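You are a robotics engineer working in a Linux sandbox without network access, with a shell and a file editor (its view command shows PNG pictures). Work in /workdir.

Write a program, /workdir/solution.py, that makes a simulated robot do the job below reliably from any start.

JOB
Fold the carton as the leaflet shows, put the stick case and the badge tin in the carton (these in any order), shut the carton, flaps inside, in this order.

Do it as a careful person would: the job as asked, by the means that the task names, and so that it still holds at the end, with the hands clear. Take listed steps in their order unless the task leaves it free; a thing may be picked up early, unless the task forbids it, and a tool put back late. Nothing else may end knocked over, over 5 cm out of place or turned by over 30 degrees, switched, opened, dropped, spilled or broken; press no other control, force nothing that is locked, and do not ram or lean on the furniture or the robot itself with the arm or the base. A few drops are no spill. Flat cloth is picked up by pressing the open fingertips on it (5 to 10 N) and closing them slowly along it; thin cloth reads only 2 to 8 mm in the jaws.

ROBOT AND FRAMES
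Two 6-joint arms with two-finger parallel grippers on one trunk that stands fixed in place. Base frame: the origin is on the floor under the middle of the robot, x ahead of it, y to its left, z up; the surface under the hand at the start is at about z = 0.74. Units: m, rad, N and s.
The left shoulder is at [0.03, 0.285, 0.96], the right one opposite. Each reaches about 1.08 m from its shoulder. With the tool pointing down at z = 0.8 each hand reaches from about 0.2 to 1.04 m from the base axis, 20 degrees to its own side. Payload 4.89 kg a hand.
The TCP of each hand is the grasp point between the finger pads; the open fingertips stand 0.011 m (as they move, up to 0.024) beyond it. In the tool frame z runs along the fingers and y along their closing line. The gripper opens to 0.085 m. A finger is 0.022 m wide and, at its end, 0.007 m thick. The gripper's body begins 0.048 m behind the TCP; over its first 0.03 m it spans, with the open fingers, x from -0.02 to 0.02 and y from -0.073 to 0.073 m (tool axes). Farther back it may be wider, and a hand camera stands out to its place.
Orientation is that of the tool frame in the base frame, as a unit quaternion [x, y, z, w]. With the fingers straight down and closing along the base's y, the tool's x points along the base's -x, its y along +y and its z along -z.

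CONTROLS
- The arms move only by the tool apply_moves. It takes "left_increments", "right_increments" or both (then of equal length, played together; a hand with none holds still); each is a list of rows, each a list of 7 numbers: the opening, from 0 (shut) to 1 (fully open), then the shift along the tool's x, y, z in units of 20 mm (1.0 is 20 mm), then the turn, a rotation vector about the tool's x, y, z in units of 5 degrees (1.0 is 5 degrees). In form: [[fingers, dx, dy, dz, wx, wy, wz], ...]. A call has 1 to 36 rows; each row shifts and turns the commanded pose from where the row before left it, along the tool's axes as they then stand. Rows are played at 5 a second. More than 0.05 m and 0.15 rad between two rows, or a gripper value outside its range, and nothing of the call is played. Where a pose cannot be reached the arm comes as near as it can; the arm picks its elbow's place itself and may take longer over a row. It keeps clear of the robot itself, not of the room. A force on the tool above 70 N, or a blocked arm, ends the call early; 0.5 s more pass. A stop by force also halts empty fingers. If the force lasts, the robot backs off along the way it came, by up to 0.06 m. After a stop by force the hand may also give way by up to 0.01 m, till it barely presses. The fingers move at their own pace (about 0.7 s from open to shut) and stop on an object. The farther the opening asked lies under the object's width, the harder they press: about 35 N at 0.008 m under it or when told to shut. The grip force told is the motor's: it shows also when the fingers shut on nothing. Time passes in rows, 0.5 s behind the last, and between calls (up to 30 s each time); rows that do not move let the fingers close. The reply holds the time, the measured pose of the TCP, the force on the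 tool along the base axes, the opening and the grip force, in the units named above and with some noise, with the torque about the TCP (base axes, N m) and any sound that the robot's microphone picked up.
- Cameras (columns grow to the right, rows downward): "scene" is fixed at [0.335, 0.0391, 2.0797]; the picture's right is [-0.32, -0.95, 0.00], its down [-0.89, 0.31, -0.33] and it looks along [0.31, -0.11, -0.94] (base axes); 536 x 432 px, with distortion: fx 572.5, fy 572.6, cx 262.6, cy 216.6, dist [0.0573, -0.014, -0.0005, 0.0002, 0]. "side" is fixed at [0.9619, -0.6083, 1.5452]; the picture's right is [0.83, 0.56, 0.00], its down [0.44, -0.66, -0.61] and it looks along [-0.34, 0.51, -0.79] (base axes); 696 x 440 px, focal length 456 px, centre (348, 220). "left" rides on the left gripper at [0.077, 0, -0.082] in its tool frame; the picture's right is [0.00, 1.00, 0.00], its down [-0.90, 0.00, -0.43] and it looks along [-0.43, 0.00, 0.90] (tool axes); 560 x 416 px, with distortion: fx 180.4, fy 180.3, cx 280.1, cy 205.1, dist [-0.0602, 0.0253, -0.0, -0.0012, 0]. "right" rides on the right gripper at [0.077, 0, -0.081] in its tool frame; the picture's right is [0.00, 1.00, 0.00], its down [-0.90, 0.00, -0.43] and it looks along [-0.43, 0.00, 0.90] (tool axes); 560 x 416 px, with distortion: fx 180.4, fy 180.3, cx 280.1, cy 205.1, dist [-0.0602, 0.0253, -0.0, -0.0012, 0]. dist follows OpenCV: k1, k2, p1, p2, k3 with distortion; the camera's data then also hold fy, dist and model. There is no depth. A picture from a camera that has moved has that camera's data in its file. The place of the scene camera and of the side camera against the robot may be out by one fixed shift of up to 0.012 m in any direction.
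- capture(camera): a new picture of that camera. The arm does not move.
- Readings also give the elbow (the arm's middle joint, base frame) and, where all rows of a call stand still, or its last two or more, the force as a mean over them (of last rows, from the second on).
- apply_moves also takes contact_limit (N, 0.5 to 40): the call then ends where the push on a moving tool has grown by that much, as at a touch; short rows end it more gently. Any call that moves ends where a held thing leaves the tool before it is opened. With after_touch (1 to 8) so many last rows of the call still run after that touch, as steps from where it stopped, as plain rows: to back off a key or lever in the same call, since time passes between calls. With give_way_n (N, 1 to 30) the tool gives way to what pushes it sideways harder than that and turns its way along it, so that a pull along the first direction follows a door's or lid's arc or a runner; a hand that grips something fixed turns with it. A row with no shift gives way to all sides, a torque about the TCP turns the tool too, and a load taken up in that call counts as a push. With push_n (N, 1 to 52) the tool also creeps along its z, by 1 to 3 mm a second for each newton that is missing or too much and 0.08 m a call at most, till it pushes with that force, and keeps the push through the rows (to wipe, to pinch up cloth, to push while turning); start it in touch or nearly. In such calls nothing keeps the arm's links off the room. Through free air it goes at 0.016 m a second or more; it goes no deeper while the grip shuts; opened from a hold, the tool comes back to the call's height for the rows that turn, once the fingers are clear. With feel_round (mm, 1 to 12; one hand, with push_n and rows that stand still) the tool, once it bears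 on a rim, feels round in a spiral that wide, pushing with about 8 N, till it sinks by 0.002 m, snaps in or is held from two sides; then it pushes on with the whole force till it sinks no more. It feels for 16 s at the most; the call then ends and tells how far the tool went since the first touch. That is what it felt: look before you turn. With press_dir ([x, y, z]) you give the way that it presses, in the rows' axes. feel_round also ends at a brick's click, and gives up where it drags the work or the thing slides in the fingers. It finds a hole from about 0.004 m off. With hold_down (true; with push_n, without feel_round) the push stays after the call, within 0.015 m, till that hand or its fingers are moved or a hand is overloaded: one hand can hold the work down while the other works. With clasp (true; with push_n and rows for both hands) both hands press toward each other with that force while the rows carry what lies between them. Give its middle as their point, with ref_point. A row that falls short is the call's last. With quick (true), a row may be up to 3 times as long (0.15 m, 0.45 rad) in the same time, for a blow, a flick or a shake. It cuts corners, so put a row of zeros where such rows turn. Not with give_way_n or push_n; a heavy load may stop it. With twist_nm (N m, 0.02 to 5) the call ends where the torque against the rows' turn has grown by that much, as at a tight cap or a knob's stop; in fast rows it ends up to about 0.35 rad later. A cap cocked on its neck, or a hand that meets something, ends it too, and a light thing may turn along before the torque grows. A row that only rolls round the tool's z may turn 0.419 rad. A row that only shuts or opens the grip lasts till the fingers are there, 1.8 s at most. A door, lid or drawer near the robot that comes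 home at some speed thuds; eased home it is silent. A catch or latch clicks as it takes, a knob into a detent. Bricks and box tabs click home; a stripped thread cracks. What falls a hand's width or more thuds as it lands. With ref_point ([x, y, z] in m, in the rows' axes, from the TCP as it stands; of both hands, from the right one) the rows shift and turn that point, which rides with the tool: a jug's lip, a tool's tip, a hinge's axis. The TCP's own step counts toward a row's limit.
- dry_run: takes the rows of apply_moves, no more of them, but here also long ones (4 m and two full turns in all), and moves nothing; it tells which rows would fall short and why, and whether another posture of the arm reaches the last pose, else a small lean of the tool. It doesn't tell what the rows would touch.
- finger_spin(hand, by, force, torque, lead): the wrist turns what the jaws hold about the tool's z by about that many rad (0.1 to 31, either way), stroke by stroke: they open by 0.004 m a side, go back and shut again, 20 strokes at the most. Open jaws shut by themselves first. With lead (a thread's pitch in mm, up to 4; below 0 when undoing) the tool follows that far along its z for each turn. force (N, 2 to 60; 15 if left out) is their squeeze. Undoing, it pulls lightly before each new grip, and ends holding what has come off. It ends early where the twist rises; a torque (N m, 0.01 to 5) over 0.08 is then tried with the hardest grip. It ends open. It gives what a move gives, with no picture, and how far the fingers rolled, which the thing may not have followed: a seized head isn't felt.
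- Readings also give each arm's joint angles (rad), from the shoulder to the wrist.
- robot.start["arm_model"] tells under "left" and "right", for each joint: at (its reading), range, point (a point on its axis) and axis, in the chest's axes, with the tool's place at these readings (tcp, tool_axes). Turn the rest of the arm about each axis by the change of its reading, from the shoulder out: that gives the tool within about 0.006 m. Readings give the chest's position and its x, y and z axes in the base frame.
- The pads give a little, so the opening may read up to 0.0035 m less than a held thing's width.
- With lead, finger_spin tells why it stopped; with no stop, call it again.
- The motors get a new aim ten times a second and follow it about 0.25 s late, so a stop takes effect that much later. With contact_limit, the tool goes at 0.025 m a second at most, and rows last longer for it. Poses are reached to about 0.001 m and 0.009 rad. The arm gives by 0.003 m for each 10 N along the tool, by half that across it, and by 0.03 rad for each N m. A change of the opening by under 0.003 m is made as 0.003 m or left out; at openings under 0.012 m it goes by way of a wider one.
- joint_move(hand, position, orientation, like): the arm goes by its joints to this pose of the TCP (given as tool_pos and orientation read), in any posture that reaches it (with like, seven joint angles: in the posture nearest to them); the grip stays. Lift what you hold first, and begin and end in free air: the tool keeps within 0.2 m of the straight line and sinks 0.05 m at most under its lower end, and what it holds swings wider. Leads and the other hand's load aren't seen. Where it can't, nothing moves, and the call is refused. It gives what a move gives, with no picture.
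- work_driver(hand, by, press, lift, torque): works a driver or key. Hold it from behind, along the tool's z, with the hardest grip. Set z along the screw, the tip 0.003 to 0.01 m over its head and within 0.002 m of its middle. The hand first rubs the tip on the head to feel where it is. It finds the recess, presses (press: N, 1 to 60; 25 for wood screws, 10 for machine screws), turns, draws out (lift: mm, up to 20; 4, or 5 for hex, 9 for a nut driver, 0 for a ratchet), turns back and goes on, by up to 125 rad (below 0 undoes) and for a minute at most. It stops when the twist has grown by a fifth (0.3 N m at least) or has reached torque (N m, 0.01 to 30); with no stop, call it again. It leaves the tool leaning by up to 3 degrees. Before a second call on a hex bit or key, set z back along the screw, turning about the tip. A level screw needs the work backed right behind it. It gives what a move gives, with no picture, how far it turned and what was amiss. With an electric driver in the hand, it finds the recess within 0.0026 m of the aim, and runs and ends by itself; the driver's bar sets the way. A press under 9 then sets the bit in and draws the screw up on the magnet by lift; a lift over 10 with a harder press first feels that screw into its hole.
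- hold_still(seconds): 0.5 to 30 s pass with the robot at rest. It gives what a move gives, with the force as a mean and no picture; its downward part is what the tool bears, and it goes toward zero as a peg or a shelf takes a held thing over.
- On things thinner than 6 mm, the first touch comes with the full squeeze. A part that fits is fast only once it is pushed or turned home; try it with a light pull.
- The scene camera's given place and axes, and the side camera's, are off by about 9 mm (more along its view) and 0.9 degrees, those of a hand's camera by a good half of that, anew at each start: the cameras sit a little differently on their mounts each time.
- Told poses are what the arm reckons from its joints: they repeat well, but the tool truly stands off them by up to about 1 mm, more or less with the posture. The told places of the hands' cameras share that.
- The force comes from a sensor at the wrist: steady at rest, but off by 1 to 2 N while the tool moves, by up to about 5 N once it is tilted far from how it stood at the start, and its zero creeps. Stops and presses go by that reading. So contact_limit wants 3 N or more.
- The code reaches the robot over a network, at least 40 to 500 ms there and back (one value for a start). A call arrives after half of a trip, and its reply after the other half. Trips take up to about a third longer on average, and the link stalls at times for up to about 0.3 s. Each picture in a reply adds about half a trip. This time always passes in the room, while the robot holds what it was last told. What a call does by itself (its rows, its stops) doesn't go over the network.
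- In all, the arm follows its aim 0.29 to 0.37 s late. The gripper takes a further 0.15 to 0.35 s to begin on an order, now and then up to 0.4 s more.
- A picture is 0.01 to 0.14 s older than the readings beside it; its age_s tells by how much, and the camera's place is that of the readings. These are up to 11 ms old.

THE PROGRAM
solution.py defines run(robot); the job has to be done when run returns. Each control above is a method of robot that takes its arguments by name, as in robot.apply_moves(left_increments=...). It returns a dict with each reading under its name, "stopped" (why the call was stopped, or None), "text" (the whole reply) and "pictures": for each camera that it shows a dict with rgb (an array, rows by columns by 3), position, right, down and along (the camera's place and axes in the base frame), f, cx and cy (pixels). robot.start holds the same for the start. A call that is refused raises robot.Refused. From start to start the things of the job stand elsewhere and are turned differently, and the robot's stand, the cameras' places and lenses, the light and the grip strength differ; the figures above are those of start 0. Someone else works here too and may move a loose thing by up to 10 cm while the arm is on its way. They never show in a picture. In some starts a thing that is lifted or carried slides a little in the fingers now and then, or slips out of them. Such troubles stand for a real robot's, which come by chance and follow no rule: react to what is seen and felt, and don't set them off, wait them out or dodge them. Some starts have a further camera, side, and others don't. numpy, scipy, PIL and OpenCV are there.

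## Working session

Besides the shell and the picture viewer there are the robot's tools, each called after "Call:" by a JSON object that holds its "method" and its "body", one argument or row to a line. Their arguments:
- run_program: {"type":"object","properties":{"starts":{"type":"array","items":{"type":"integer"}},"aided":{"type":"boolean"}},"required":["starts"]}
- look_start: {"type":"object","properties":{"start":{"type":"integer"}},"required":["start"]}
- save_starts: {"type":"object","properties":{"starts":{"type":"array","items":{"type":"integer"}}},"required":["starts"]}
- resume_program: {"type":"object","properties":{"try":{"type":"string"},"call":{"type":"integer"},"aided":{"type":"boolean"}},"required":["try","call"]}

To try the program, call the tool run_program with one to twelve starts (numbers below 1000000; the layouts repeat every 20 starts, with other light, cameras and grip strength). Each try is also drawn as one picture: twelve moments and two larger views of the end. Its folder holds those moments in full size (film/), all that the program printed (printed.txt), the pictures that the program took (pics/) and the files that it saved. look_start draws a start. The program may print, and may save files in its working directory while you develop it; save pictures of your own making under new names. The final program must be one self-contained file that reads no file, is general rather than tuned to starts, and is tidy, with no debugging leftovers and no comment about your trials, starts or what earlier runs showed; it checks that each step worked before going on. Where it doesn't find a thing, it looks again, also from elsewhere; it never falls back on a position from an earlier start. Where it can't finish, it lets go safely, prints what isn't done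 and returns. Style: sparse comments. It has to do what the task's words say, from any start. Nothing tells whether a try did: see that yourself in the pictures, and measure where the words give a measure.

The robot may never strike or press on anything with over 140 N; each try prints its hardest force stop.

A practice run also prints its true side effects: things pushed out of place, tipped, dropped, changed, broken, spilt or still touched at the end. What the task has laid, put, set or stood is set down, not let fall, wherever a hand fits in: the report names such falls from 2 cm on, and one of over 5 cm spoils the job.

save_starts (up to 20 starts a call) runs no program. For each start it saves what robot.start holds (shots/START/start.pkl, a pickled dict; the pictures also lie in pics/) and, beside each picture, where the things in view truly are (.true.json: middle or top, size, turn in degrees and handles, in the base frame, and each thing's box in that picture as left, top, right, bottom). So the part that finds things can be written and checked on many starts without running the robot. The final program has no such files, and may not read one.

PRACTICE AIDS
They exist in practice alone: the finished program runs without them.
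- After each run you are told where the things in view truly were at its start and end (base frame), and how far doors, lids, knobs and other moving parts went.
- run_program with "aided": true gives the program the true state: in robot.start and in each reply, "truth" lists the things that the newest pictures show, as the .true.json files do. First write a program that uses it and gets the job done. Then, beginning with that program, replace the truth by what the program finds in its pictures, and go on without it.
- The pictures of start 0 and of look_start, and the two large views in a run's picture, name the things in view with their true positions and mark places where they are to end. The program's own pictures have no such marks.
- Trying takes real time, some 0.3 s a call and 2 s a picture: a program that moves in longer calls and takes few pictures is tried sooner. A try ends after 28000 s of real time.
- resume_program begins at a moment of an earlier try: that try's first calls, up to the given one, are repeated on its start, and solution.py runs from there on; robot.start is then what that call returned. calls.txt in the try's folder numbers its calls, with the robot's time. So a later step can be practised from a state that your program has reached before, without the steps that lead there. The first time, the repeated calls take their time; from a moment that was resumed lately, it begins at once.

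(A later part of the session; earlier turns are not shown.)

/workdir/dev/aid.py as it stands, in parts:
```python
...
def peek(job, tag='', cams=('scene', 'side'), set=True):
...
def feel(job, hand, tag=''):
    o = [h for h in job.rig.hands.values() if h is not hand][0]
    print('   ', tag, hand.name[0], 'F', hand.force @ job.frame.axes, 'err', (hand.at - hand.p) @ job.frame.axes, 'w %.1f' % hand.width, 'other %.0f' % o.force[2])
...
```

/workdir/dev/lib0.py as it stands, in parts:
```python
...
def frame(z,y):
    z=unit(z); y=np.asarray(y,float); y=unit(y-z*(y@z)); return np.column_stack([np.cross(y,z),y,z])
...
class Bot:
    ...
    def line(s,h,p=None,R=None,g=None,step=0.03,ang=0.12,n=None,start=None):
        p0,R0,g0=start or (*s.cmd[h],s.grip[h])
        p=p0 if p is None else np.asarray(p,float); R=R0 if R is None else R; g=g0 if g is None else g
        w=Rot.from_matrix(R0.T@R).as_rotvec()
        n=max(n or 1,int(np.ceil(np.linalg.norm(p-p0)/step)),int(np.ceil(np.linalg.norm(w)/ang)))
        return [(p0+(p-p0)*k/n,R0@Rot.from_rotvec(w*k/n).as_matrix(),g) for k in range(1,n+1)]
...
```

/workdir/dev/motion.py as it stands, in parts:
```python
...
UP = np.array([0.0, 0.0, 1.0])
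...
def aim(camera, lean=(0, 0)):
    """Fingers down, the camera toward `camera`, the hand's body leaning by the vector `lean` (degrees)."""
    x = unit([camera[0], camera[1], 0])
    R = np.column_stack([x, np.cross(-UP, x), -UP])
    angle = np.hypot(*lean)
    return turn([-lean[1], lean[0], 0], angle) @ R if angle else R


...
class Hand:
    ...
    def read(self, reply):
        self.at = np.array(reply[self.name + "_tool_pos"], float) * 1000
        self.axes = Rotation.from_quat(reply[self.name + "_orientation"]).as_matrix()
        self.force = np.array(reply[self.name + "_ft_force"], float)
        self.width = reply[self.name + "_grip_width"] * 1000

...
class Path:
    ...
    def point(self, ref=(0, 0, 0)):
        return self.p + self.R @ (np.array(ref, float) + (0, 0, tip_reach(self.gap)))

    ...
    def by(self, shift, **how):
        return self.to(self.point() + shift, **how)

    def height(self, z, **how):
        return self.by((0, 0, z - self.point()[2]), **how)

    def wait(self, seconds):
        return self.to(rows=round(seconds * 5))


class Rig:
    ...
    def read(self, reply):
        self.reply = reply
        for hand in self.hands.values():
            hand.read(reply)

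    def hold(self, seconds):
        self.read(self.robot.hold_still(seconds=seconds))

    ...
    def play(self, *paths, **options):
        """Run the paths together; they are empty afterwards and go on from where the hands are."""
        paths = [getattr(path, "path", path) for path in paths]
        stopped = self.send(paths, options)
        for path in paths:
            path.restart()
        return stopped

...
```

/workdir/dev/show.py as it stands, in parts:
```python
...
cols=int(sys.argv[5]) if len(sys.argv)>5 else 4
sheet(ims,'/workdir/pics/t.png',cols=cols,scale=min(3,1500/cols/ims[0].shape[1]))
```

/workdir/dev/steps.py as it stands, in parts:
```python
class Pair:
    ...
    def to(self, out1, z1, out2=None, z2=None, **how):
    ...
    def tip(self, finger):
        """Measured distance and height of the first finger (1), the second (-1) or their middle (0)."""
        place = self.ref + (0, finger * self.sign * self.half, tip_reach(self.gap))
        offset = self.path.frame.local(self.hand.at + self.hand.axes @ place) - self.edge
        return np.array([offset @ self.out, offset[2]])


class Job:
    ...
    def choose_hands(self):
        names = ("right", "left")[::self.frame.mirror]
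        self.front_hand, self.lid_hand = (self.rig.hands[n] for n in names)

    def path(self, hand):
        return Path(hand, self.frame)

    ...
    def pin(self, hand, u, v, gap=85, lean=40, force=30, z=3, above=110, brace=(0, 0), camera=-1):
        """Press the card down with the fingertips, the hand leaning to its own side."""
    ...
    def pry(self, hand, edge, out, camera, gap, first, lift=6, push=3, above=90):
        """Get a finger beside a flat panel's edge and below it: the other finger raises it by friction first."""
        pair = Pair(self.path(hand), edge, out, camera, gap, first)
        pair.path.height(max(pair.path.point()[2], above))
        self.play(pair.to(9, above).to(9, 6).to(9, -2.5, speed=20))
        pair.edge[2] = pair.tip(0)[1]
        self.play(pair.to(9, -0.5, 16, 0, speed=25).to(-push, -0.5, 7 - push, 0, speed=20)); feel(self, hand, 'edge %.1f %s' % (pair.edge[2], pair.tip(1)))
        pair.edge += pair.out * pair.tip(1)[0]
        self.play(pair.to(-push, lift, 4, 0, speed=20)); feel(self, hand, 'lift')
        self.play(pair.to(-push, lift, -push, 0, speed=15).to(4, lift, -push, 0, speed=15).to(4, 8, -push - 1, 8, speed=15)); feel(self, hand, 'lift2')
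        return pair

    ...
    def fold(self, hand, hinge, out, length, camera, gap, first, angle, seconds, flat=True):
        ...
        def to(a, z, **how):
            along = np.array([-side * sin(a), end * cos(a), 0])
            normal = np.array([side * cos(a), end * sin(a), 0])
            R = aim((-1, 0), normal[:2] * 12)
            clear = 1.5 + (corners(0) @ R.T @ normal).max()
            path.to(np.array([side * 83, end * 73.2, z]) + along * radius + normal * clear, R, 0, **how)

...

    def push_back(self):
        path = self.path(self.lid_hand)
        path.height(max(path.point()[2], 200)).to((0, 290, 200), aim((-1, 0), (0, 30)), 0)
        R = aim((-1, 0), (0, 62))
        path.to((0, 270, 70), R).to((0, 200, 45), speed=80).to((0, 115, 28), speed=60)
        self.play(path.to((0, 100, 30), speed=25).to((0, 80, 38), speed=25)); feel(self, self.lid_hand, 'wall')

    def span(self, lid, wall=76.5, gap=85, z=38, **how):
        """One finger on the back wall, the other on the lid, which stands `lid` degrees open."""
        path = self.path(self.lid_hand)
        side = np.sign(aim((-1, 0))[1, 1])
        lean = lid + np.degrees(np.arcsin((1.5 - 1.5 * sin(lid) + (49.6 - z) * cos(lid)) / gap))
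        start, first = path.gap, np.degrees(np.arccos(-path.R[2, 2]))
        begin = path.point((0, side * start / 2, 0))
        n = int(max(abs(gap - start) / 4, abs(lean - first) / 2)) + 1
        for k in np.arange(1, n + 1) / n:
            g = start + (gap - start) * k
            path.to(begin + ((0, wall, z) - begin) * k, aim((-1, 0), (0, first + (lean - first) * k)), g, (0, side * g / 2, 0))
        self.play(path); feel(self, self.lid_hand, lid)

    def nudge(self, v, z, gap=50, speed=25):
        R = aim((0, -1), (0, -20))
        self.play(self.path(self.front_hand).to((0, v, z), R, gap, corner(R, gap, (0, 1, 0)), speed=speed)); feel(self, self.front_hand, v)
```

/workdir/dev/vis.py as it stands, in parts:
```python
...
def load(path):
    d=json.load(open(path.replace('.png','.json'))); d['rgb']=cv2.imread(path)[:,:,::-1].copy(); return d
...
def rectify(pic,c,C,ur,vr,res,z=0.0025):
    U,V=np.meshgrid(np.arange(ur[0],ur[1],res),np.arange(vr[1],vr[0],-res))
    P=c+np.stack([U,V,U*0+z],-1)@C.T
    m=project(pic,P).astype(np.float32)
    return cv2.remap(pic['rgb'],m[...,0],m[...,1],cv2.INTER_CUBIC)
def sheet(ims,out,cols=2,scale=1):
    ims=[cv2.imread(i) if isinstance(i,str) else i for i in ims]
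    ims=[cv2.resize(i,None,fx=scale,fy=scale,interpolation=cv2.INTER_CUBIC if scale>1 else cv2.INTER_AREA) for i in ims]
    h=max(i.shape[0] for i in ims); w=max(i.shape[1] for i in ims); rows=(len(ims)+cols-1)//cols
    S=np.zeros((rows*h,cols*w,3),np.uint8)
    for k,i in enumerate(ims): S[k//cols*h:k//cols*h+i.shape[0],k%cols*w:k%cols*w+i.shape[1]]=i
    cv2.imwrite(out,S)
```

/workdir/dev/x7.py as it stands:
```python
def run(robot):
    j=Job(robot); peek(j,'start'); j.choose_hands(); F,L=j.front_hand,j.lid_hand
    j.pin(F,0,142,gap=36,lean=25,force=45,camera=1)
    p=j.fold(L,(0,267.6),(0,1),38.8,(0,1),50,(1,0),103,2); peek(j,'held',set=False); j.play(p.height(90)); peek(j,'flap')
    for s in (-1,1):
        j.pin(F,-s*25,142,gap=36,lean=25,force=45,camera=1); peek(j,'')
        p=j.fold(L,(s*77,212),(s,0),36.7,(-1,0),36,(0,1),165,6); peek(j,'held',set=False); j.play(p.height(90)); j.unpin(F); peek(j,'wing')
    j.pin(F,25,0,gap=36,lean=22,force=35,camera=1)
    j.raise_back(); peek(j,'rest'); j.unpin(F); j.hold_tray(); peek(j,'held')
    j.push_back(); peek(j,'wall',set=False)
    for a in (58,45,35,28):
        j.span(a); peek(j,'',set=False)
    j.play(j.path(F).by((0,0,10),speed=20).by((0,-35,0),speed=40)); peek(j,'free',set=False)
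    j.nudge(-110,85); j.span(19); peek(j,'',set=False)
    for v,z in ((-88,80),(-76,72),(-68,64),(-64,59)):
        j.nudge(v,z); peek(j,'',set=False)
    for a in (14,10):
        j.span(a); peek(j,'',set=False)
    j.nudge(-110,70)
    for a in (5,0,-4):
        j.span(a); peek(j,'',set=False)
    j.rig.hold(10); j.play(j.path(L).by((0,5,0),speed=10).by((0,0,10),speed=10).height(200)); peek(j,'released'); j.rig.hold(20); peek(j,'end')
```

Call:
{"method": "resume_program", "body": {
  "try": "030_start3",
  "call": 94,
  "aided": true
}}

```text
start 3: the program ran to its end; ended at 430 s after 126 calls; force stops 0; side effects: none; picture: runs/037_start3/film.png
truly, at the start (base frame, m): carton middle [0.708, 0.063, 0.741], turned 8.0 degrees; stick case middle [0.636, -0.277, 0.748], turned -82.0 degrees; carton inside top [0.708, 0.064, 0.743], turned 8.0 degrees; badge tin middle [0.768, 0.457, 0.748], turned -68.0 degrees; carton lid flap middle [0.668, 0.347, 0.741], turned to 0.0 degrees (shut 90.0, open 0.0); carton lid middle [0.681, 0.257, 0.741], turned to 0.0 degrees (shut 90.0, open 0.0); carton left lid wing middle [0.586, 0.247, 0.741], turned to 0.0 degrees (shut 90.0, open 0.0); carton right lid wing middle [0.775, 0.273, 0.741], turned to 0.0 degrees (shut 90.0, open 0.0); carton inner wall middle [0.729, -0.091, 0.741], turned to 0.0 degrees (shut 90.0, open 0.0); carton left front ear middle [0.618, -0.053, 0.741], turned to -0.0 degrees (shut 90.0, open 0.0); carton wall top middle [0.726, -0.064, 0.741], turned to -0.0 degrees (shut 90.0, open 0.0); carton front wall middle [0.722, -0.037, 0.741], turned to -0.0 degrees (shut 90.0, open 0.0); carton back wall middle [0.694, 0.162, 0.741], turned to -0.0 degrees (shut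 90.0, open 0.0); carton left back ear middle [0.59, 0.147, 0.741], turned to 0.0 degrees (shut 90.0, open 0.0); carton right back ear middle [0.799, 0.176, 0.741], turned to 0.0 degrees (shut 90.0, open 0.0); carton right front ear middle [0.827, -0.024, 0.741], turned to -0.0 degrees (shut 90.0, open 0.0)
truly, at the end (base frame, m): carton middle [0.682, -0.008, 0.742], turned 2.0 degrees; stick case middle [0.636, -0.277, 0.748], turned -82.0 degrees; carton inside top [0.681, -0.006, 0.743], turned 2.0 degrees; badge tin middle [0.768, 0.457, 0.748], turned -68.0 degrees; carton wall top middle [0.684, -0.081, 0.79], turned to 90.4 degrees (shut 90.0, open 0.0); carton front wall middle [0.684, -0.085, 0.766], turned to 89.4 degrees (shut 90.0, open 0.0); carton inner wall middle [0.684, -0.078, 0.766], turned to 88.8 degrees (shut 90.0, open 0.0); carton right front ear middle [0.736, -0.08, 0.766], turned to 89.6 degrees (shut 90.0, open 0.0); carton left front ear middle [0.631, -0.083, 0.766], turned to 89.6 degrees (shut 90.0, open 0.0); carton right side middle [0.763, -0.005, 0.766], turned to 89.2 degrees (shut 90.0, open 0.0); carton left side middle [0.6, -0.01, 0.766], turned to 89.2 degrees (shut 90.0, open 0.0); carton left back ear middle [0.624, 0.068, 0.766], turned to 81.3 degrees (shut 90.0, open 0.0); carton right back ear middle [0.734, 0.072, 0.766], turned to 80.4 degrees (shut 90.0, open 0.0); carton back wall middle [0.678, 0.093, 0.742], turned to -0.0 degrees (shut 90.0, open 0.0); carton right lid wing middle [0.752, 0.194, 0.76], turned to 91.7 degrees (shut 90.0, open 0.0); carton lid middle [0.676, 0.188, 0.741], turned to 0.0 degrees (shut 90.0, open 0.0)
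truly, parts that move: carton lid flap turns from 90 (shut) to 0 (open) degrees: 0 at the start, 0 to 98.8 on the way, 53.7 at the end; carton lid turns from 90 (shut) to 0 (open) degrees: 0 at the start, -0.3 to 0.2 on the way, 0 at the end; carton left lid wing turns from 90 (shut) to 0 (open) degrees: 0 at the start, 0 to 9.4 on the way, 0.8 at the end; carton right lid wing turns from 90 (shut) to 0 (open) degrees: 0 at the start, 0 to 155.9 on the way, 91.7 at the end; carton inner wall turns from 90 (shut) to 0 (open) degrees: 0 at the start, 0 to 101.7 on the way, 88.8 at the end; carton left front ear turns from 90 (shut) to 0 (open) degrees: -0 at the start, -0 to 89.9 on the way, 89.6 at the end; carton wall top turns from 90 (shut) to 0 (open) degrees: -0 at the start, -0 to 90.5 on the way, 90.4 at the end; carton front wall turns from 90 (shut) to 0 (open) degrees: -0 at the start, -0 to 90.4 on the way, 89.4 at the end
8] err [3.7 1.7 1.6] w 36.3 other 37
    lift l F [10.3  3.  -2.5] err [2.1 1.8 0.8] w 36.7 other 37
    lift2 l F [ 9.5 -0.8 -2.9] err [1.7 0.3 0.8] w 36.3 other 37
    fold l F [ 0.6 -0.1  5.4] err [-0.6  0.4  3.4] w 36.7 other 37
[held] t=301 wr=156 | at [682.6  -6.4] 1.6 tilt 0
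[wing] t=308 wr=92 | at [681.8  -6.6] 1.7 tilt 0
    wing l F [-0.  -0.4  1.7] err [-0.6 -0.2  0.6] w 0.0 other 28
    lifted l F [ 1.3  0.6 -0.7] err [-0.9 -0.3 -0.2] w 0.0 other 28
[lifted] t=328  | at [682.   -6.6] 1.8 tilt 0
[rest] t=345  | at [682.2  -6.9] 1.8 tilt 0
    hold r F [-2.7 -0.4 12.1] err [ 0.2 -0.7  5.3] w 85.4 other -1
[held] t=351  | at [681.4  -7.5] 1.9 tilt 0
    wall l F [ 0.3 -0.5  1.7] err [-0.1  0.1 -0.3] w 0.0 other 12
[wall] t=361  | at [681.7  -7.7] 1.7 tilt 0
    58 l F [ 0.1 -0.5  1.8] err [-0.5  0.  -0.9] w 85.0 other 11
[] t=366  | at [681.7  -7.6] 1.7 tilt 0
    45 l F [ 0.3 -0.6  1.6] err [-0.4 -0.3 -0.6] w 85.0 other 12
[] t=369  | at [681.7  -7.6] 1.7 tilt 0
    35 l F [-0.2 -0.2  1.7] err [-1.4  0.1 -0.5] w 85.0 other 11
[] t=371  | at [681.7  -7.6] 1.7 tilt 0
    28 l F [ 0.2 -0.4  1.5] err [-1.1  0.2  0.2] w 85.0 other 12
[] t=372  | at [681.7  -7.6] 1.7 tilt 0
[free] t=375  | at [681.7  -7.6] 1.7 tilt 0
    -110 r F [-0.2  0.3  0.9] err [ 0.3 -0.4 -0.5] w 50.3 other 2
    19 l F [ 0.1 -0.5  0.9] err [-0.7 -0.  -0.2] w 85.0 other 1
[] t=379  | at [681.7  -7.6] 1.7 tilt 0
    -88 r F [-0.  -0.1  0.6] err [ 0.2 -1.1  0.1] w 50.3 other 1
[] t=381  | at [681.7  -7.6] 1.7 tilt 0
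    -76 r F [0.  0.2 1.3] err [-0.2 -1.  -0.1] w 50.3 other 1
[] t=382  | at [681.7  -7.6] 1.7 tilt 0
    -68 r F [-0.  -0.1  1. ] err [-0.2 -1.  -0.1] w 50.3 other 1
[] t=384  | at [681.7  -7.6] 1.7 tilt 0
    -64 r F [0.  0.  0.9] err [ 0.1 -1.   0.2] w 50.3 other 1
[] t=385  | at [681.7  -7.6] 1.7 tilt 0
    14 l F [-0.5 -0.7  0.7] err [-0.4 -0.1  0.1] w 85.0 other 1
[] t=386  | at [681.7  -7.6] 1.7 tilt 0
    10 l F [ 0.2 -0.3  1.4] err [-0.8  0.1 -0.4] w 85.0 other 1
[] t=388  | at [681.7  -7.6] 1.7 tilt 0
    -110 r F [-0.3  0.5  1. ] err [-0.2 -0.4  0. ] w 50.3 other 1
    5 l F [-0.1 -0.2  1. ] err [-0.4  0.6 -0.2] w 85.0 other 1
[] t=392  | at [681.7  -7.6] 1.7 tilt 0
    0 l F [ 0.2 -0.4  0.5] err [-0.3 -0.  -0.2] w 85.0 other 1
[] t=393  | at [681.7  -7.6] 1.7 tilt 0
    -4 l F [ 0.2 -0.4  0.6] err [-0.6  0.2 -0.1] w 85.0 other 1
[] t=395  | at [681.7  -7.6] 1.7 tilt 0
[released] t=409  | at [681.7  -7.6] 1.7 tilt 0
[end] t=430  | at [681.7  -7.6] 1.7 tilt 0
```

```bash
cd /workdir; head -22 runs/037_start3/printed.txt; grep -n "" runs/037_start3/calls.txt | sed -n '108,140p' | cut -d: -f2 | tr '\n' ';'
```

```text
[start] t=215 sl=89 sr=89 efl=90 efr=90 ebl=81 ebr=80 fw=89 top=90 in=89 | at [683.6  -5.3] 1.2 tilt 0
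    edge -0.6 [0.6 0.3] l F [-0.8  7.9  1.1] err [-0.7  3.3  0.9] w 49.5 other 34
    lift l F [0.6 6.8 1.2] err [-0.7  2.4  0.3] w 49.5 other 34
    lift2 l F [ 0.   5.9 -2.8] err [-1.8  2.5 -1.4] w 49.5 other 34
    fold l F [-0.3  4.  -0.8] err [-1.6  1.  -0.5] w 49.5 other 34
[held] t=237 flap=99 | at [683.6  -5.3] 1.1 tilt 0
[flap] t=239 flap=54 | at [683.6  -5.3] 1.1 tilt 0
[] t=247  | at [682.7  -5.8] 1.2 tilt 0
    edge -0.8 [3.5 0.3] l F [-11.7  -0.2   3.2] err [-6.   0.1  0.9] w 36.7 other 35
    lift l F [-3.2  0.9 -1.1] err [-2.1  0.7  0.5] w 36.3 other 35
    lift2 l F [-4.6 -0.8 -2.8] err [-2.7 -0.3 -0.2] w 36.3 other 35
    fold l F [-0.1 -0.3  0. ] err [-1.2  0.4  0.9] w 36.7 other 35
[held] t=268  | at [683.4  -5.6] 1.1 tilt 0
[wing] t=275  | at [681.6  -6.6] 1.0 tilt 0
[] t=281  | at [681.6  -6.6] 1.0 tilt 0
    CLEAR 8 at row 3/16
    edge -0.6 [1.2 0.8] l F [13.7  1.  -0.8] err [3.7 1.7 1.6] w 36.3 other 37
    lift l F [10.3  3.  -2.5] err [2.1 1.8 0.8] w 36.7 other 37
    lift2 l F [ 9.5 -0.8 -2.9] err [1.7 0.3 0.8] w 36.3 other 37
    fold l F [ 0.6 -0.1  5.4] err [-0.6  0.4  3.4] w 36.7 other 37
[held] t=301 wr=156 | at [682.6  -6.4] 1.6 tilt 0
[wing] t=308 wr=92 | at [681.8  -6.6] 1.7 tilt 0
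108 239.0 s apply_moves;109 239.1 s capture;110 239.2 s capture;111 240.4 s apply_moves;112 244.6 s apply_moves;113 246.3 s apply_moves;114 247.2 s apply_moves;115 247.2 s capture;116 247.3 s capture;117 252.1 s apply_moves;118 254.0 s apply_moves;119 255.1 s apply_moves;120 257.0 s apply_moves;121 261.0 s apply_moves;122 267.5 s hold_still;123 267.6 s capture;124 267.7 s capture;125 271.3 s apply_moves;126 272.8 s apply_moves;127 275.0 s apply_moves;128 275.1 s capture;129 275.2 s capture;130 278.3 s apply_moves;131 280.0 s apply_moves;132 280.9 s apply_moves;133 281.0 s capture;134 281.1 s capture;135 285.9 s apply_moves;136 287.6 s apply_moves;137 288.8 s apply_moves;138 290.7 s apply_moves;139 294.6 s apply_moves;140 301.2 s hold_still;
```

```bash
cd /workdir; python3 - <<'E'
s=open('dev/steps.py').read()
a=s.index("        self.play(pair.to(9, -0.5, 16, 0, speed=25)"); b=s.index("        self.play(pair.to(-push, lift, 4, 0")
s=s[:a]+'''        self.play(pair.to(9, -0.5, 16, 0, speed=25).wait(0.4))
        idle = hand.force
        pair.edge += pair.out * 2
        for _ in range(5):
            self.play(pair.to(-push, -0.5, 7 - push, 0, speed=20).path.wait(0.2))
            pressed = (hand.force - idle) @ self.frame.axes @ pair.out
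            print('      pry %.1f at %.1f' % (pressed, (pair.tip(1)[0] + (pair.edge[:2] - edge) @ out)))
            if pressed > 8.5:
                break
            pair.edge -= pair.out * min((10.5 - pressed) / 2.8, 3)
'''+s[b:]
open('dev/steps.py','w').write(s)
s=open('dev/x7.py').read()
s=s.replace('''    j.pin(F,0,142,gap=36,lean=25,force=45,camera=1)
    p=j.fold(L,(0,267.6),(0,1),38.8,(0,1),50,(1,0),103,2); peek(j,'held',set=False); j.play(p.height(90)); peek(j,'flap')
''','')
open('dev/x7.py','w').write(s)
E
./mk x7.py
```

```text
(no output)
```

Call:
{"method": "resume_program", "body": {
  "try": "037_start3",
  "call": 111,
  "aided": true
}}

```text
start 3: the program crashed; ended at 251 s after 8 calls; force stops 0; side effects: promo lid is still touched; picture: runs/038_start3/film.png
truly, at the start (base frame, m): carton middle [0.708, 0.063, 0.741], turned 8.0 degrees; stick case middle [0.636, -0.277, 0.748], turned -82.0 degrees; carton inside top [0.708, 0.064, 0.743], turned 8.0 degrees; badge tin middle [0.768, 0.457, 0.748], turned -68.0 degrees; carton lid flap middle [0.668, 0.347, 0.741], turned to 0.0 degrees (shut 90.0, open 0.0); carton lid middle [0.681, 0.257, 0.741], turned to 0.0 degrees (shut 90.0, open 0.0); carton left lid wing middle [0.586, 0.247, 0.741], turned to 0.0 degrees (shut 90.0, open 0.0); carton right lid wing middle [0.775, 0.273, 0.741], turned to 0.0 degrees (shut 90.0, open 0.0); carton inner wall middle [0.729, -0.091, 0.741], turned to 0.0 degrees (shut 90.0, open 0.0); carton left front ear middle [0.618, -0.053, 0.741], turned to -0.0 degrees (shut 90.0, open 0.0); carton wall top middle [0.726, -0.064, 0.741], turned to -0.0 degrees (shut 90.0, open 0.0); carton front wall middle [0.722, -0.037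, 0.741], turned to -0.0 degrees (shut 90.0, open 0.0); carton back wall middle [0.694, 0.162, 0.741], turned to -0.0 degrees (shut 90.0, open 0.0); carton left back ear middle [0.59, 0.147, 0.741], turned to 0.0 degrees (shut 90.0, open 0.0); carton right back ear middle [0.799, 0.176, 0.741], turned to 0.0 degrees (shut 90.0, open 0.0); carton right front ear middle [0.827, -0.024, 0.741], turned to -0.0 degrees (shut 90.0, open 0.0)
truly, at the end (base frame, m): carton middle [0.683, -0.006, 0.742], turned 1.0 degrees; stick case middle [0.636, -0.277, 0.748], turned -82.0 degrees; carton inside top [0.683, -0.004, 0.743], turned 1.0 degrees; badge tin middle [0.768, 0.457, 0.748], turned -68.0 degrees; carton left lid wing middle [0.583, 0.191, 0.742], turned to 0.4 degrees (shut 90.0, open 0.0); carton back wall middle [0.681, 0.095, 0.741], turned to -0.2 degrees (shut 90.0, open 0.0); carton lid middle [0.679, 0.19, 0.741], turned to 0.2 degrees (shut 90.0, open 0.0); carton right back ear middle [0.736, 0.073, 0.766], turned to 80.5 degrees (shut 90.0, open 0.0); carton right lid wing middle [0.774, 0.195, 0.742], turned to 0.4 degrees (shut 90.0, open 0.0); carton left back ear middle [0.626, 0.07, 0.766], turned to 81.4 degrees (shut 90.0, open 0.0); carton lid flap middle [0.677, 0.273, 0.757], turned to 53.9 degrees (shut 90.0, open 0.0); carton right side middle [0.765, -0.004, 0.766], turned to 89.3 degrees (shut 90.0, open 0.0); carton left side middle [0.601, -0.008, 0.766], turned to 89.3 degrees (shut 90.0, open 0.0); carton inner wall middle [0.684, -0.076, 0.766], turned to 88.7 degrees (shut 90.0, open 0.0); carton right front ear middle [0.737, -0.078, 0.766], turned to 89.6 degrees (shut 90.0, open 0.0); carton wall top middle [0.685, -0.079,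 0.79], turned to 90.4 degrees (shut 90.0, open 0.0)
truly, parts that move: carton lid flap turns from 90 (shut) to 0 (open) degrees: 0 at the start, 0 to 98.8 on the way, 53.9 at the end; carton lid turns from 90 (shut) to 0 (open) degrees: 0 at the start, 0 to 0.2 on the way, 0.2 at the end; carton left lid wing turns from 90 (shut) to 0 (open) degrees: 0 at the start, 0 to 0.4 on the way, 0.4 at the end; carton right lid wing turns from 90 (shut) to 0 (open) degrees: 0 at the start, 0 to 0.4 on the way, 0.4 at the end; carton inner wall turns from 90 (shut) to 0 (open) degrees: 0 at the start, 0 to 88.7 on the way, 88.7 at the end; carton left front ear turns from 90 (shut) to 0 (open) degrees: -0 at the start, -0 to -0 on the way, -0 at the end; carton wall top turns from 90 (shut) to 0 (open) degrees: -0 at the start, -0 to 90.5 on the way, 90.4 at the end; carton front wall turns from 90 (shut) to 0 (open) degrees: -0 at the start, -0 to 89.4 on the way, 89.4 at the end
[start] t=240 sl=89 sr=89 ebl=81 ebr=80 fw=89 top=90 in=89 flap=54 | at [682.9  -5.7] 1.2 tilt 0
[] t=246 efr=90 | at [682.7  -5.8] 1.2 tilt 0
Traceback (most recent call last):
  File "solution.py", line 508, in run
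    p=j.fold(L,(s*77,212),(s,0),36.7,(-1,0),36,(0,1),165,6); peek(j,'held',set=False); j.play(p.height(90)); j.unpin(F); peek(j,'wing')
  File "solution.py", line 310, in fold
    pair = self.raise_panel(hand, hinge, out, length, camera, gap, first)
  File "solution.py", line 299, in raise_panel
    pair = self.pry(hand, np.add(hinge, np.multiply(out, length)), out, camera, gap, first)
  File "solution.py", line 284, in pry
    self.play(pair.to(9, -0.5, 16, 0, speed=25).wait(0.4))
              ^^^^^^^^^^^^^^^^^^^^^^^^^^^^^^^^^^^^^^
AttributeError: 'Pair' object has no attribute 'wait'
```

```bash
cd /workdir; sed -i 's/speed=25).wait(0.4))\n        idle = hand.force\n        pair/X/; s/pair.to(9, -0.5, 16, 0, speed=25).wait(0.4)/pair.to(9, -0.5, 16, 0, speed=25).path.wait(0.4)/' dev/steps.py; ./mk x7.py; python3 dev/fake.py 3 2>&1 | grep -v "no carton" | tail -3
```

```text
      pry 0.0 at -10.0
      pry 0.0 at -13.0
calls 58 t 190.00000000000006
```

Call:
{"method": "resume_program", "body": {
  "try": "037_start3",
  "call": 111,
  "aided": true
}}

```text
start 3: the program ran to its end; ended at 431 s after 113 calls; force stops 0; side effects: none; picture: runs/039_start3/film.png
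truly, at the start (base frame, m): carton middle [0.708, 0.063, 0.741], turned 8.0 degrees; stick case middle [0.636, -0.277, 0.748], turned -82.0 degrees; carton inside top [0.708, 0.064, 0.743], turned 8.0 degrees; badge tin middle [0.768, 0.457, 0.748], turned -68.0 degrees; carton lid flap middle [0.668, 0.347, 0.741], turned to 0.0 degrees (shut 90.0, open 0.0); carton lid middle [0.681, 0.257, 0.741], turned to 0.0 degrees (shut 90.0, open 0.0); carton left lid wing middle [0.586, 0.247, 0.741], turned to 0.0 degrees (shut 90.0, open 0.0); carton right lid wing middle [0.775, 0.273, 0.741], turned to 0.0 degrees (shut 90.0, open 0.0); carton inner wall middle [0.729, -0.091, 0.741], turned to 0.0 degrees (shut 90.0, open 0.0); carton left front ear middle [0.618, -0.053, 0.741], turned to -0.0 degrees (shut 90.0, open 0.0); carton wall top middle [0.726, -0.064, 0.741], turned to -0.0 degrees (shut 90.0, open 0.0); carton front wall middle [0.722, -0.037, 0.741], turned to -0.0 degrees (shut 90.0, open 0.0); carton back wall middle [0.694, 0.162, 0.741], turned to -0.0 degrees (shut 90.0, open 0.0); carton left back ear middle [0.59, 0.147, 0.741], turned to 0.0 degrees (shut 90.0, open 0.0); carton right back ear middle [0.799, 0.176, 0.741], turned to 0.0 degrees (shut 90.0, open 0.0); carton right front ear middle [0.827, -0.024, 0.741], turned to -0.0 degrees (shut 90.0, open 0.0)
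truly, at the end (base frame, m): carton middle [0.688, -0.173, 0.741], turned 2.0 degrees; stick case middle [0.634, -0.297, 0.748], turned -88.0 degrees; carton inside top [0.688, -0.171, 0.743], turned 2.0 degrees; badge tin middle [0.768, 0.457, 0.748], turned -68.0 degrees; carton lid flap middle [0.682, 0.018, 0.91], turned to 49.7 degrees (shut 90.0, open 0.0); carton back wall middle [0.685, -0.079, 0.759], turned to 45.0 degrees (shut 90.0, open 0.0); carton left back ear middle [0.631, -0.1, 0.766], turned to 85.7 degrees (shut 90.0, open 0.0); carton right back ear middle [0.74, -0.096, 0.766], turned to 85.7 degrees (shut 90.0, open 0.0); carton left side middle [0.606, -0.176, 0.766], turned to 89.1 degrees (shut 90.0, open 0.0); carton right side middle [0.77, -0.17, 0.766], turned to 89.1 degrees (shut 90.0, open 0.0); carton lid middle [0.683, -0.02, 0.833], turned to 8.8 degrees (shut 90.0, open 0.0); carton wall top middle [0.69, -0.247, 0.79], turned to 89.1 degrees (shut 90.0, open 0.0); carton inner wall middle [0.69, -0.243, 0.766], turned to 90.0 degrees (shut 90.0, open 0.0); carton left lid wing middle [0.606, -0.036, 0.846], turned to 89.5 degrees (shut 90.0, open 0.0); carton front wall middle [0.69, -0.25, 0.766], turned to 89.4 degrees (shut 90.0, open 0.0); carton right lid wing middle [0.76, -0.031, 0.846], turned to 90.8 degrees (shut 90.0, open 0.0)
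truly, parts that move: carton lid flap turns from 90 (shut) to 0 (open) degrees: 0 at the start, 0 to 53.9 on the way, 49.7 at the end; carton lid turns from 90 (shut) to 0 (open) degrees: 0 at the start, -7.9 to 25.7 on the way, 8.8 at the end; carton left lid wing turns from 90 (shut) to 0 (open) degrees: 0 at the start, 0 to 156.2 on the way, 89.5 at the end; carton right lid wing turns from 90 (shut) to 0 (open) degrees: 0 at the start, 0 to 154.6 on the way, 90.8 at the end; carton inner wall turns from 90 (shut) to 0 (open) degrees: 0 at the start, 0 to 91.7 on the way, 90 at the end; carton left front ear turns from 90 (shut) to 0 (open) degrees: -0 at the start, -0 to -0 on the way, -0 at the end; carton wall top turns from 90 (shut) to 0 (open) degrees: -0 at the start, -0 to 90.4 on the way, 89.1 at the end; carton front wall turns from 90 (shut) to 0 (open) degrees: -0 at the start, -0 to 90.6 on the way, 89.4 at the end
at [682.2  -6.3] 1.4 tilt 0
[wing] t=308 wr=91 | at [681.3  -7.2] 1.5 tilt 0
    wing l F [ 2.3 -0.8  1.6] err [-0.5 -0.6  1.4] w 2.7 other 29
    lifted l F [ 1.   4.1 -4.3] err [-0.8  1.1 -0.6] w 2.7 other 29
[lifted] t=329 ebl=89 ebr=89 top=88 in=92 bw=86 lid=-8 wl=90 | at [680.6  -7.4] 1.8 tilt 0
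[rest] t=346 ebl=85 ebr=85 bw=40 lid=0 | at [681.3  -7.6] 1.8 tilt 0
    hold r F [-2.6 -0.4 13.7] err [ 0.4 -0.4  5.3] w 85.4 other -1
[held] t=351 fw=89 | at [680.4  -7.6] 1.8 tilt 0
    wall l F [-0.9  1.9  1.3] err [-0.3 -0.5 -0.2] w 0.0 other 13
[wall] t=361 ebl=90 ebr=90 bw=89 | at [680.6  -7.6] 1.8 tilt 1
    58 l F [-0.9 12.8 13.6] err [0.1 3.9 5. ] w 85.4 other 8
[] t=367 ebl=94 ebr=94 bw=91 lid=2 | at [681.8  -7.6] 1.5 tilt 31
    45 l F [-1.7 19.3 18.8] err [1.6 6.7 7.8] w 83.1 other 13
[] t=369 ebl=113 ebr=113 lid=6 | at [683.  -12.9] 1.4 tilt 25
    35 l F [-0.9 22.6 18.6] err [1.5 8.1 8.4] w 80.0 other 14
[] t=371 ebl=117 ebr=117 lid=21 | at [683.4 -14.6] 1.8 tilt 21
    28 l F [-2.1 25.  18.3] err [1.4 8.3 8.2] w 78.4 other 16
[] t=372 lid=26 flap=50 | at [683.4 -15.9] 1.8 tilt 20
[free] t=375 ebl=87 ebr=87 top=89 in=90 bw=54 lid=10 | at [ 687.5 -156.8] 3.0 tilt 0
    -110 r F [0.  0.3 0.7] err [ 0.4 -0.2 -0.2] w 50.3 other 1
    19 l F [-0.1 -0.3  1.2] err [-0.1 -0.4  0.2] w 85.0 other 1
[] t=379 bw=56 | at [ 687.4 -161.1] 2.8 tilt 0
    -88 r F [-0.1 -0.3  1.2] err [ 0.6 -0.9 -0.1] w 50.3 other 1
[] t=381  | at [ 687.4 -161.4] 2.6 tilt 0
    -76 r F [ 0.2 -0.2  1.1] err [ 0.2 -0.8  0. ] w 50.3 other 1
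[] t=382  | at [ 687.4 -161.6] 2.6 tilt 0
    -68 r F [-0.1 -0.4  0.9] err [ 0.2 -1.1 -0.1] w 50.3 other 1
[] t=384  | at [ 687.4 -161.9] 2.8 tilt 0
    -64 r F [ 0.1 -0.5  1.1] err [ 0.6 -0.9  0.2] w 50.3 other 1
[] t=385  | at [ 687.4 -161.9] 2.8 tilt 0
    14 l F [-0.  -0.4  1.1] err [-1.4 -0.4 -0.1] w 85.0 other 1
[] t=387  | at [ 687.4 -164.4] 2.6 tilt 0
    10 l F [-0.  -0.4  1. ] err [-1.1  0.2 -0. ] w 85.0 other 1
[] t=389  | at [ 687.3 -166.4] 2.4 tilt 0
    -110 r F [-0.2  1.   0.7] err [ 0.2 -0.3  0.1] w 50.3 other 1
    5 l F [-0.1 -0.1  0.7] err [-0.5 -0.5  0.9] w 85.0 other 1
[] t=393 bw=57 | at [ 687.4 -168.9] 2.0 tilt 0
    0 l F [ 0.1 -0.3  0.9] err [-0.8 -0.3  0.2] w 85.0 other 1
[] t=394 bw=59 | at [ 687.4 -168.9] 2.0 tilt 0
    -4 l F [ 0.2 -0.3  0.4] err [-0.6  0.   0.8] w 85.0 other 1
[] t=396  | at [ 687.4 -170.9] 2.0 tilt 0
[released] t=410 bw=45 | at [ 687.7 -172.9] 2.1 tilt 0
[end] t=430  | at [ 687.7 -172.9] 2.1 tilt 0
```

```bash
cd /workdir; grep pry runs/039_start3/printed.txt | tr '\n' ';'; grep -n "" runs/039_start3/calls.txt | awk '$2>340 && $2<362' | cut -d: -f2 | tr '\n' ';'
python3 - <<'E'
s=open('dev/steps.py').read()
a=s.index("    def push_back"); b=s.index("    def span")
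s=s[:a]+'''    def push_back(self, gap=45):
        path = self.path(self.lid_hand)
        side = np.sign(aim((-1, 0))[1, 1])
        low = (0, side * gap / 2, 0)
        path.height(max(path.point()[2], 200)).to((0, 300, 200), aim((-1, 0), (0, 30)), gap)
        R = aim((-1, 0), (0, 62))
        path.to((0, 290, 50), R, ref=low).to((0, 230, 22), ref=low, speed=80).to((0, 160, 28), ref=low, speed=50)
        self.play(path); peek(self, 'under', set=False)
        for v in (130, 115, 103, 90, 78):
            self.play(path.to((0, v, 28), ref=low, speed=25)); feel(self, self.lid_hand, v); peek(self, '', set=False)

'''+s[b:]
open('dev/steps.py','w').write(s)
E
cat > dev/x8.py <<'E'
def run(robot):
    j=Job(robot); peek(j,'start'); j.choose_hands(); F,L=j.front_hand,j.lid_hand
    F.p=F.p-(0,0,5.5)
    j.push_back()
    for a,g in ((30,45),(28,85)):
        j.span(a,gap=g,z=28); peek(j,'',set=False)
    j.play(j.path(F).by((0,0,10),speed=20).by((0,-35,0),speed=40)); peek(j,'free',set=False)
    j.nudge(-110,90); j.span(20,z=28); peek(j,'',set=False)
    for v,z in ((-86,85),(-74,76),(-67,68),(-63,60)):
        j.nudge(v,z); peek(j,'',set=False)
    for a in (14,10):
        j.span(a,z=28); peek(j,'',set=False)
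    j.nudge(-110,70)
    for a in (5,0,-4):
        j.span(a,z=28); peek(j,'',set=False)
    j.rig.hold(10); j.play(j.path(L).by((0,5,0),speed=10).by((0,0,10),speed=10).height(200)); peek(j,'released'); j.rig.hold(20); peek(j,'end')
E
./mk x8.py; python3 dev/fake.py 3 2>&1 | grep -v "no carton" | tail
```

```text
      pry 11.8 at 3.6;      pry 11.1 at 2.1;160 345.9 s apply_moves;161 346.0 s capture;162 346.1 s capture;163 348.2 s apply_moves;164 351.4 s apply_moves;165 351.4 s capture;166 351.5 s capture;167 359.5 s apply_moves;168 361.4 s apply_moves;169 361.5 s capture;170 361.6 s capture;[start] t=0  | at [708.2  62.7] 8.0 tilt 0
SHORT right [0.  0.  5.5] [0. 0. 0.]
calls 23 t 84.39999999999999
```

Call:
{"method": "resume_program", "body": {
  "try": "039_start3",
  "call": 164,
  "aided": true
}}

```text
start 3: the program ran to its end; ended at 429 s after 68 calls; force stops 0; side effects: none; picture: runs/040_start3/film.png
truly, at the start (base frame, m): carton middle [0.708, 0.063, 0.741], turned 8.0 degrees; stick case middle [0.636, -0.277, 0.748], turned -82.0 degrees; carton inside top [0.708, 0.064, 0.743], turned 8.0 degrees; badge tin middle [0.768, 0.457, 0.748], turned -68.0 degrees; carton lid flap middle [0.668, 0.347, 0.741], turned to 0.0 degrees (shut 90.0, open 0.0); carton lid middle [0.681, 0.257, 0.741], turned to 0.0 degrees (shut 90.0, open 0.0); carton left lid wing middle [0.586, 0.247, 0.741], turned to 0.0 degrees (shut 90.0, open 0.0); carton right lid wing middle [0.775, 0.273, 0.741], turned to 0.0 degrees (shut 90.0, open 0.0); carton inner wall middle [0.729, -0.091, 0.741], turned to 0.0 degrees (shut 90.0, open 0.0); carton left front ear middle [0.618, -0.053, 0.741], turned to -0.0 degrees (shut 90.0, open 0.0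); carton wall top middle [0.726, -0.064, 0.741], turned to -0.0 degrees (shut 90.0, open 0.0); carton front wall middle [0.722, -0.037, 0.741], turned to -0.0 degrees (shut 90.0, open 0.0); carton back wall middle [0.694, 0.162, 0.741], turned to -0.0 degrees (shut 90.0, open 0.0); carton left back ear middle [0.59, 0.147, 0.741], turned to 0.0 degrees (shut 90.0, open 0.0); carton right back ear middle [0.799, 0.176, 0.741], turned to 0.0 degrees (shut 90.0, open 0.0); carton right front ear middle [0.827, -0.024, 0.741], turned to -0.0 degrees (shut 90.0, open 0.0)
truly, at the end (base frame, m): carton middle [0.682, -0.027, 0.741], turned 2.0 degrees; stick case middle [0.636, -0.277, 0.748], turned -82.0 degrees; carton inside top [0.681, -0.025, 0.743], turned 2.0 degrees; badge tin middle [0.768, 0.457, 0.748], turned -68.0 degrees; carton wall top middle [0.684, -0.101, 0.79], turned to 87.4 degrees (shut 90.0, open 0.0); carton front wall middle [0.684, -0.104, 0.766], turned to 89.4 degrees (shut 90.0, open 0.0); carton inner wall middle [0.684, -0.097, 0.766], turned to 91.8 degrees (shut 90.0, open 0.0); carton lid flap middle [0.684, -0.093, 0.763], turned to 87.4 degrees (shut 90.0, open 0.0); carton lid middle [0.681, -0.022, 0.786], turned to 92.7 degrees (shut 90.0, open 0.0); carton left lid wing middle [0.604, -0.027, 0.768], turned to 89.5 degrees (shut 90.0, open 0.0); carton right lid wing middle [0.758, -0.022, 0.768], turned to 90.9 degrees (shut 90.0, open 0.0); carton left side middle [0.6, -0.03, 0.766], turned to 89.5 degrees (shut 90.0, open 0.0); carton right side middle [0.763, -0.025, 0.766], turned to 89.5 degrees (shut 90.0, open 0.0); carton back wall middle [0.679, 0.049, 0.766], turned to 89.9 degrees (shut 90.0, open 0.0); carton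 right back ear middle [0.734, 0.048, 0.766], turned to 89.6 degrees (shut 90.0, open 0.0); carton left back ear middle [0.625, 0.045, 0.766], turned to 89.6 degrees (shut 90.0, open 0.0)
truly, parts that move: carton lid flap turns from 90 (shut) to 0 (open) degrees: 0 at the start, 0 to 127.7 on the way, 87.4 at the end; carton lid turns from 90 (shut) to 0 (open) degrees: 0 at the start, -7.9 to 92.7 on the way, 92.7 at the end; carton left lid wing turns from 90 (shut) to 0 (open) degrees: 0 at the start, 0 to 156.2 on the way, 89.5 at the end; carton right lid wing turns from 90 (shut) to 0 (open) degrees: 0 at the start, 0 to 154.6 on the way, 90.9 at the end; carton inner wall turns from 90 (shut) to 0 (open) degrees: 0 at the start, 0 to 91.8 on the way, 91.8 at the end; carton left front ear turns from 90 (shut) to 0 (open) degrees: -0 at the start, -0 to -0 on the way, -0 at the end; carton wall top turns from 90 (shut) to 0 (open) degrees: -0 at the start, -0 to 90.4 on the way, 87.4 at the end; carton front wall turns from 90 (shut) to 0 (open) degrees: -0 at the start, -0 to 89.5 on the way, 89.4 at the end
[start] t=351 sl=89 sr=89 ebl=85 ebr=85 fw=89 top=88 in=92 bw=40 flap=54 wl=90 wr=91 | at [680.4  -7.6] 1.8 tilt 0
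[under] t=359 ebl=86 ebr=86 bw=52 | at [680.6  -7.6] 1.8 tilt 0
    130 l F [0.5 0.1 1.7] err [-0.9  0.1 -0.9] w 44.9 other 13
[] t=361 ebl=88 ebr=88 bw=68 | at [680.6  -7.6] 1.8 tilt 0
    115 l F [0.9 0.9 2.5] err [ 0.1  0.4 -0.5] w 44.9 other 13
[] t=363 bw=78 lid=2 | at [680.6  -7.6] 1.8 tilt 0
    103 l F [0.4 1.1 2.2] err [0.2 0.4 0. ] w 44.9 other 13
[] t=364 ebl=89 ebr=89 bw=87 | at [680.6  -7.6] 1.8 tilt 0
    90 l F [-0.2  5.3  4.2] err [-0.1  2.2  1. ] w 45.2 other 13
[] t=366 bw=91 lid=14 | at [680.6  -7.6] 1.8 tilt 0
    78 l F [-1.   4.6  5.6] err [0.2 1.9 1.5] w 46.0 other 13
[] t=367 lid=37 | at [680.6  -7.6] 1.8 tilt 0
    30 l F [0.  3.9 5.9] err [-0.   1.3  1.4] w 46.4 other 13
[] t=369 lid=51 | at [680.6  -7.6] 1.8 tilt 0
    28 l F [-0.8  6.2  3.1] err [0.3 2.1 0.7] w 83.9 other 13
[] t=372 lid=58 | at [680.8  -7.6] 1.7 tilt 0
[free] t=375 lid=54 | at [681.3 -21.6] 1.8 tilt 0
    -110 r F [0.  0.1 0.5] err [-0.1  0.5  0. ] w 50.3 other 3
    20 l F [ 0.1 -0.4  3.2] err [0.1 0.4 0.7] w 85.0 other 0
[] t=378 lid=62 | at [681.3 -24.6] 1.8 tilt 0
    -86 r F [ 0.2 -4.  -1.2] err [-0.3 -0.8 -0.9] w 50.3 other 10
[] t=380 bw=89 lid=61 flap=77 | at [681.3 -24.6] 1.8 tilt 0
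    -74 r F [ 0.6 -3.3 -1.2] err [-0.4 -0.7 -1.1] w 50.3 other 9
[] t=382 bw=86 lid=64 flap=95 | at [681.4 -24.6] 1.8 tilt 0
    -67 r F [-0.4 -2.8 -0.3] err [-0.3 -0.4 -0.5] w 50.3 other 6
[] t=383 lid=67 flap=106 | at [681.3 -24.6] 1.8 tilt 0
    -63 r F [-0.7 -2.4  1.5] err [-0.2  0.1  0.2] w 50.3 other 3
[] t=384 lid=70 flap=115 | at [681.3 -24.6] 1.8 tilt 0
    14 l F [-0.9  1.4  7.2] err [0.3 0.5 2.6] w 86.6 other -1
[] t=386 bw=87 flap=123 | at [681.3 -24.6] 1.8 tilt 0
    10 l F [-1.8  1.6  9.4] err [0.6 0.3 3.4] w 86.6 other -2
[] t=387 lid=74 flap=128 | at [681.6 -24.6] 1.8 tilt 0
    -110 r F [0.  0.2 0.7] err [-0.5  0.3 -0.3] w 50.3 other 4
    5 l F [ 0.4 -0.   2.8] err [0.5 0.5 0.3] w 85.0 other 1
[] t=392 bw=90 lid=81 flap=96 | at [681.6 -28. ] 2.0 tilt 0
    0 l F [0.4 0.8 2.5] err [ 0.3 -0.4  0.3] w 85.0 other 0
[] t=393 lid=88 flap=92 | at [681.6 -29.6] 1.8 tilt 0
    -4 l F [-0.3  0.7  3.7] err [ 0.7 -0.   1. ] w 85.4 other 1
[] t=394 lid=92 flap=88 | at [681.6 -29.6] 1.8 tilt 0
[released] t=408  | at [681.6 -27.4] 1.8 tilt 0
[end] t=429  | at [681.6 -27.4] 1.8 tilt 0
```

```bash
cd /workdir
cp dev/steps.py dev/steps_040.py
python3 - <<'E'
import sys; sys.path.insert(0,'dev'); from vis import *
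ims=[]
for n in range(20):
    p=load(glob.glob(f'shots/{n}/pics/*scene.png')[0])
    # top-down: x up, y left
    C=np.array([[0,1,0],[-1,0,0],[0,0,1.]])
    im=rectify(p,np.array([0,0,0.74]),C,(-0.8,0.8),(0.25,1.25),0.005)[:,:,::-1].copy()
    for x in (0.4,0.6,0.8,1.0): cv2.line(im,(0,int((1.25-x)/0.005)),(6,int((1.25-x)/0.005)),(255,255,255))
    cv2.line(im,(160,190),(160,200),(255,255,255))
    cv2.putText(im,str(n),(10,20),0,0.6,(0,255,255),2); ims.append(im)
sheet(ims,'pics/t.png',cols=5)
E
```

```text
(no output)
```

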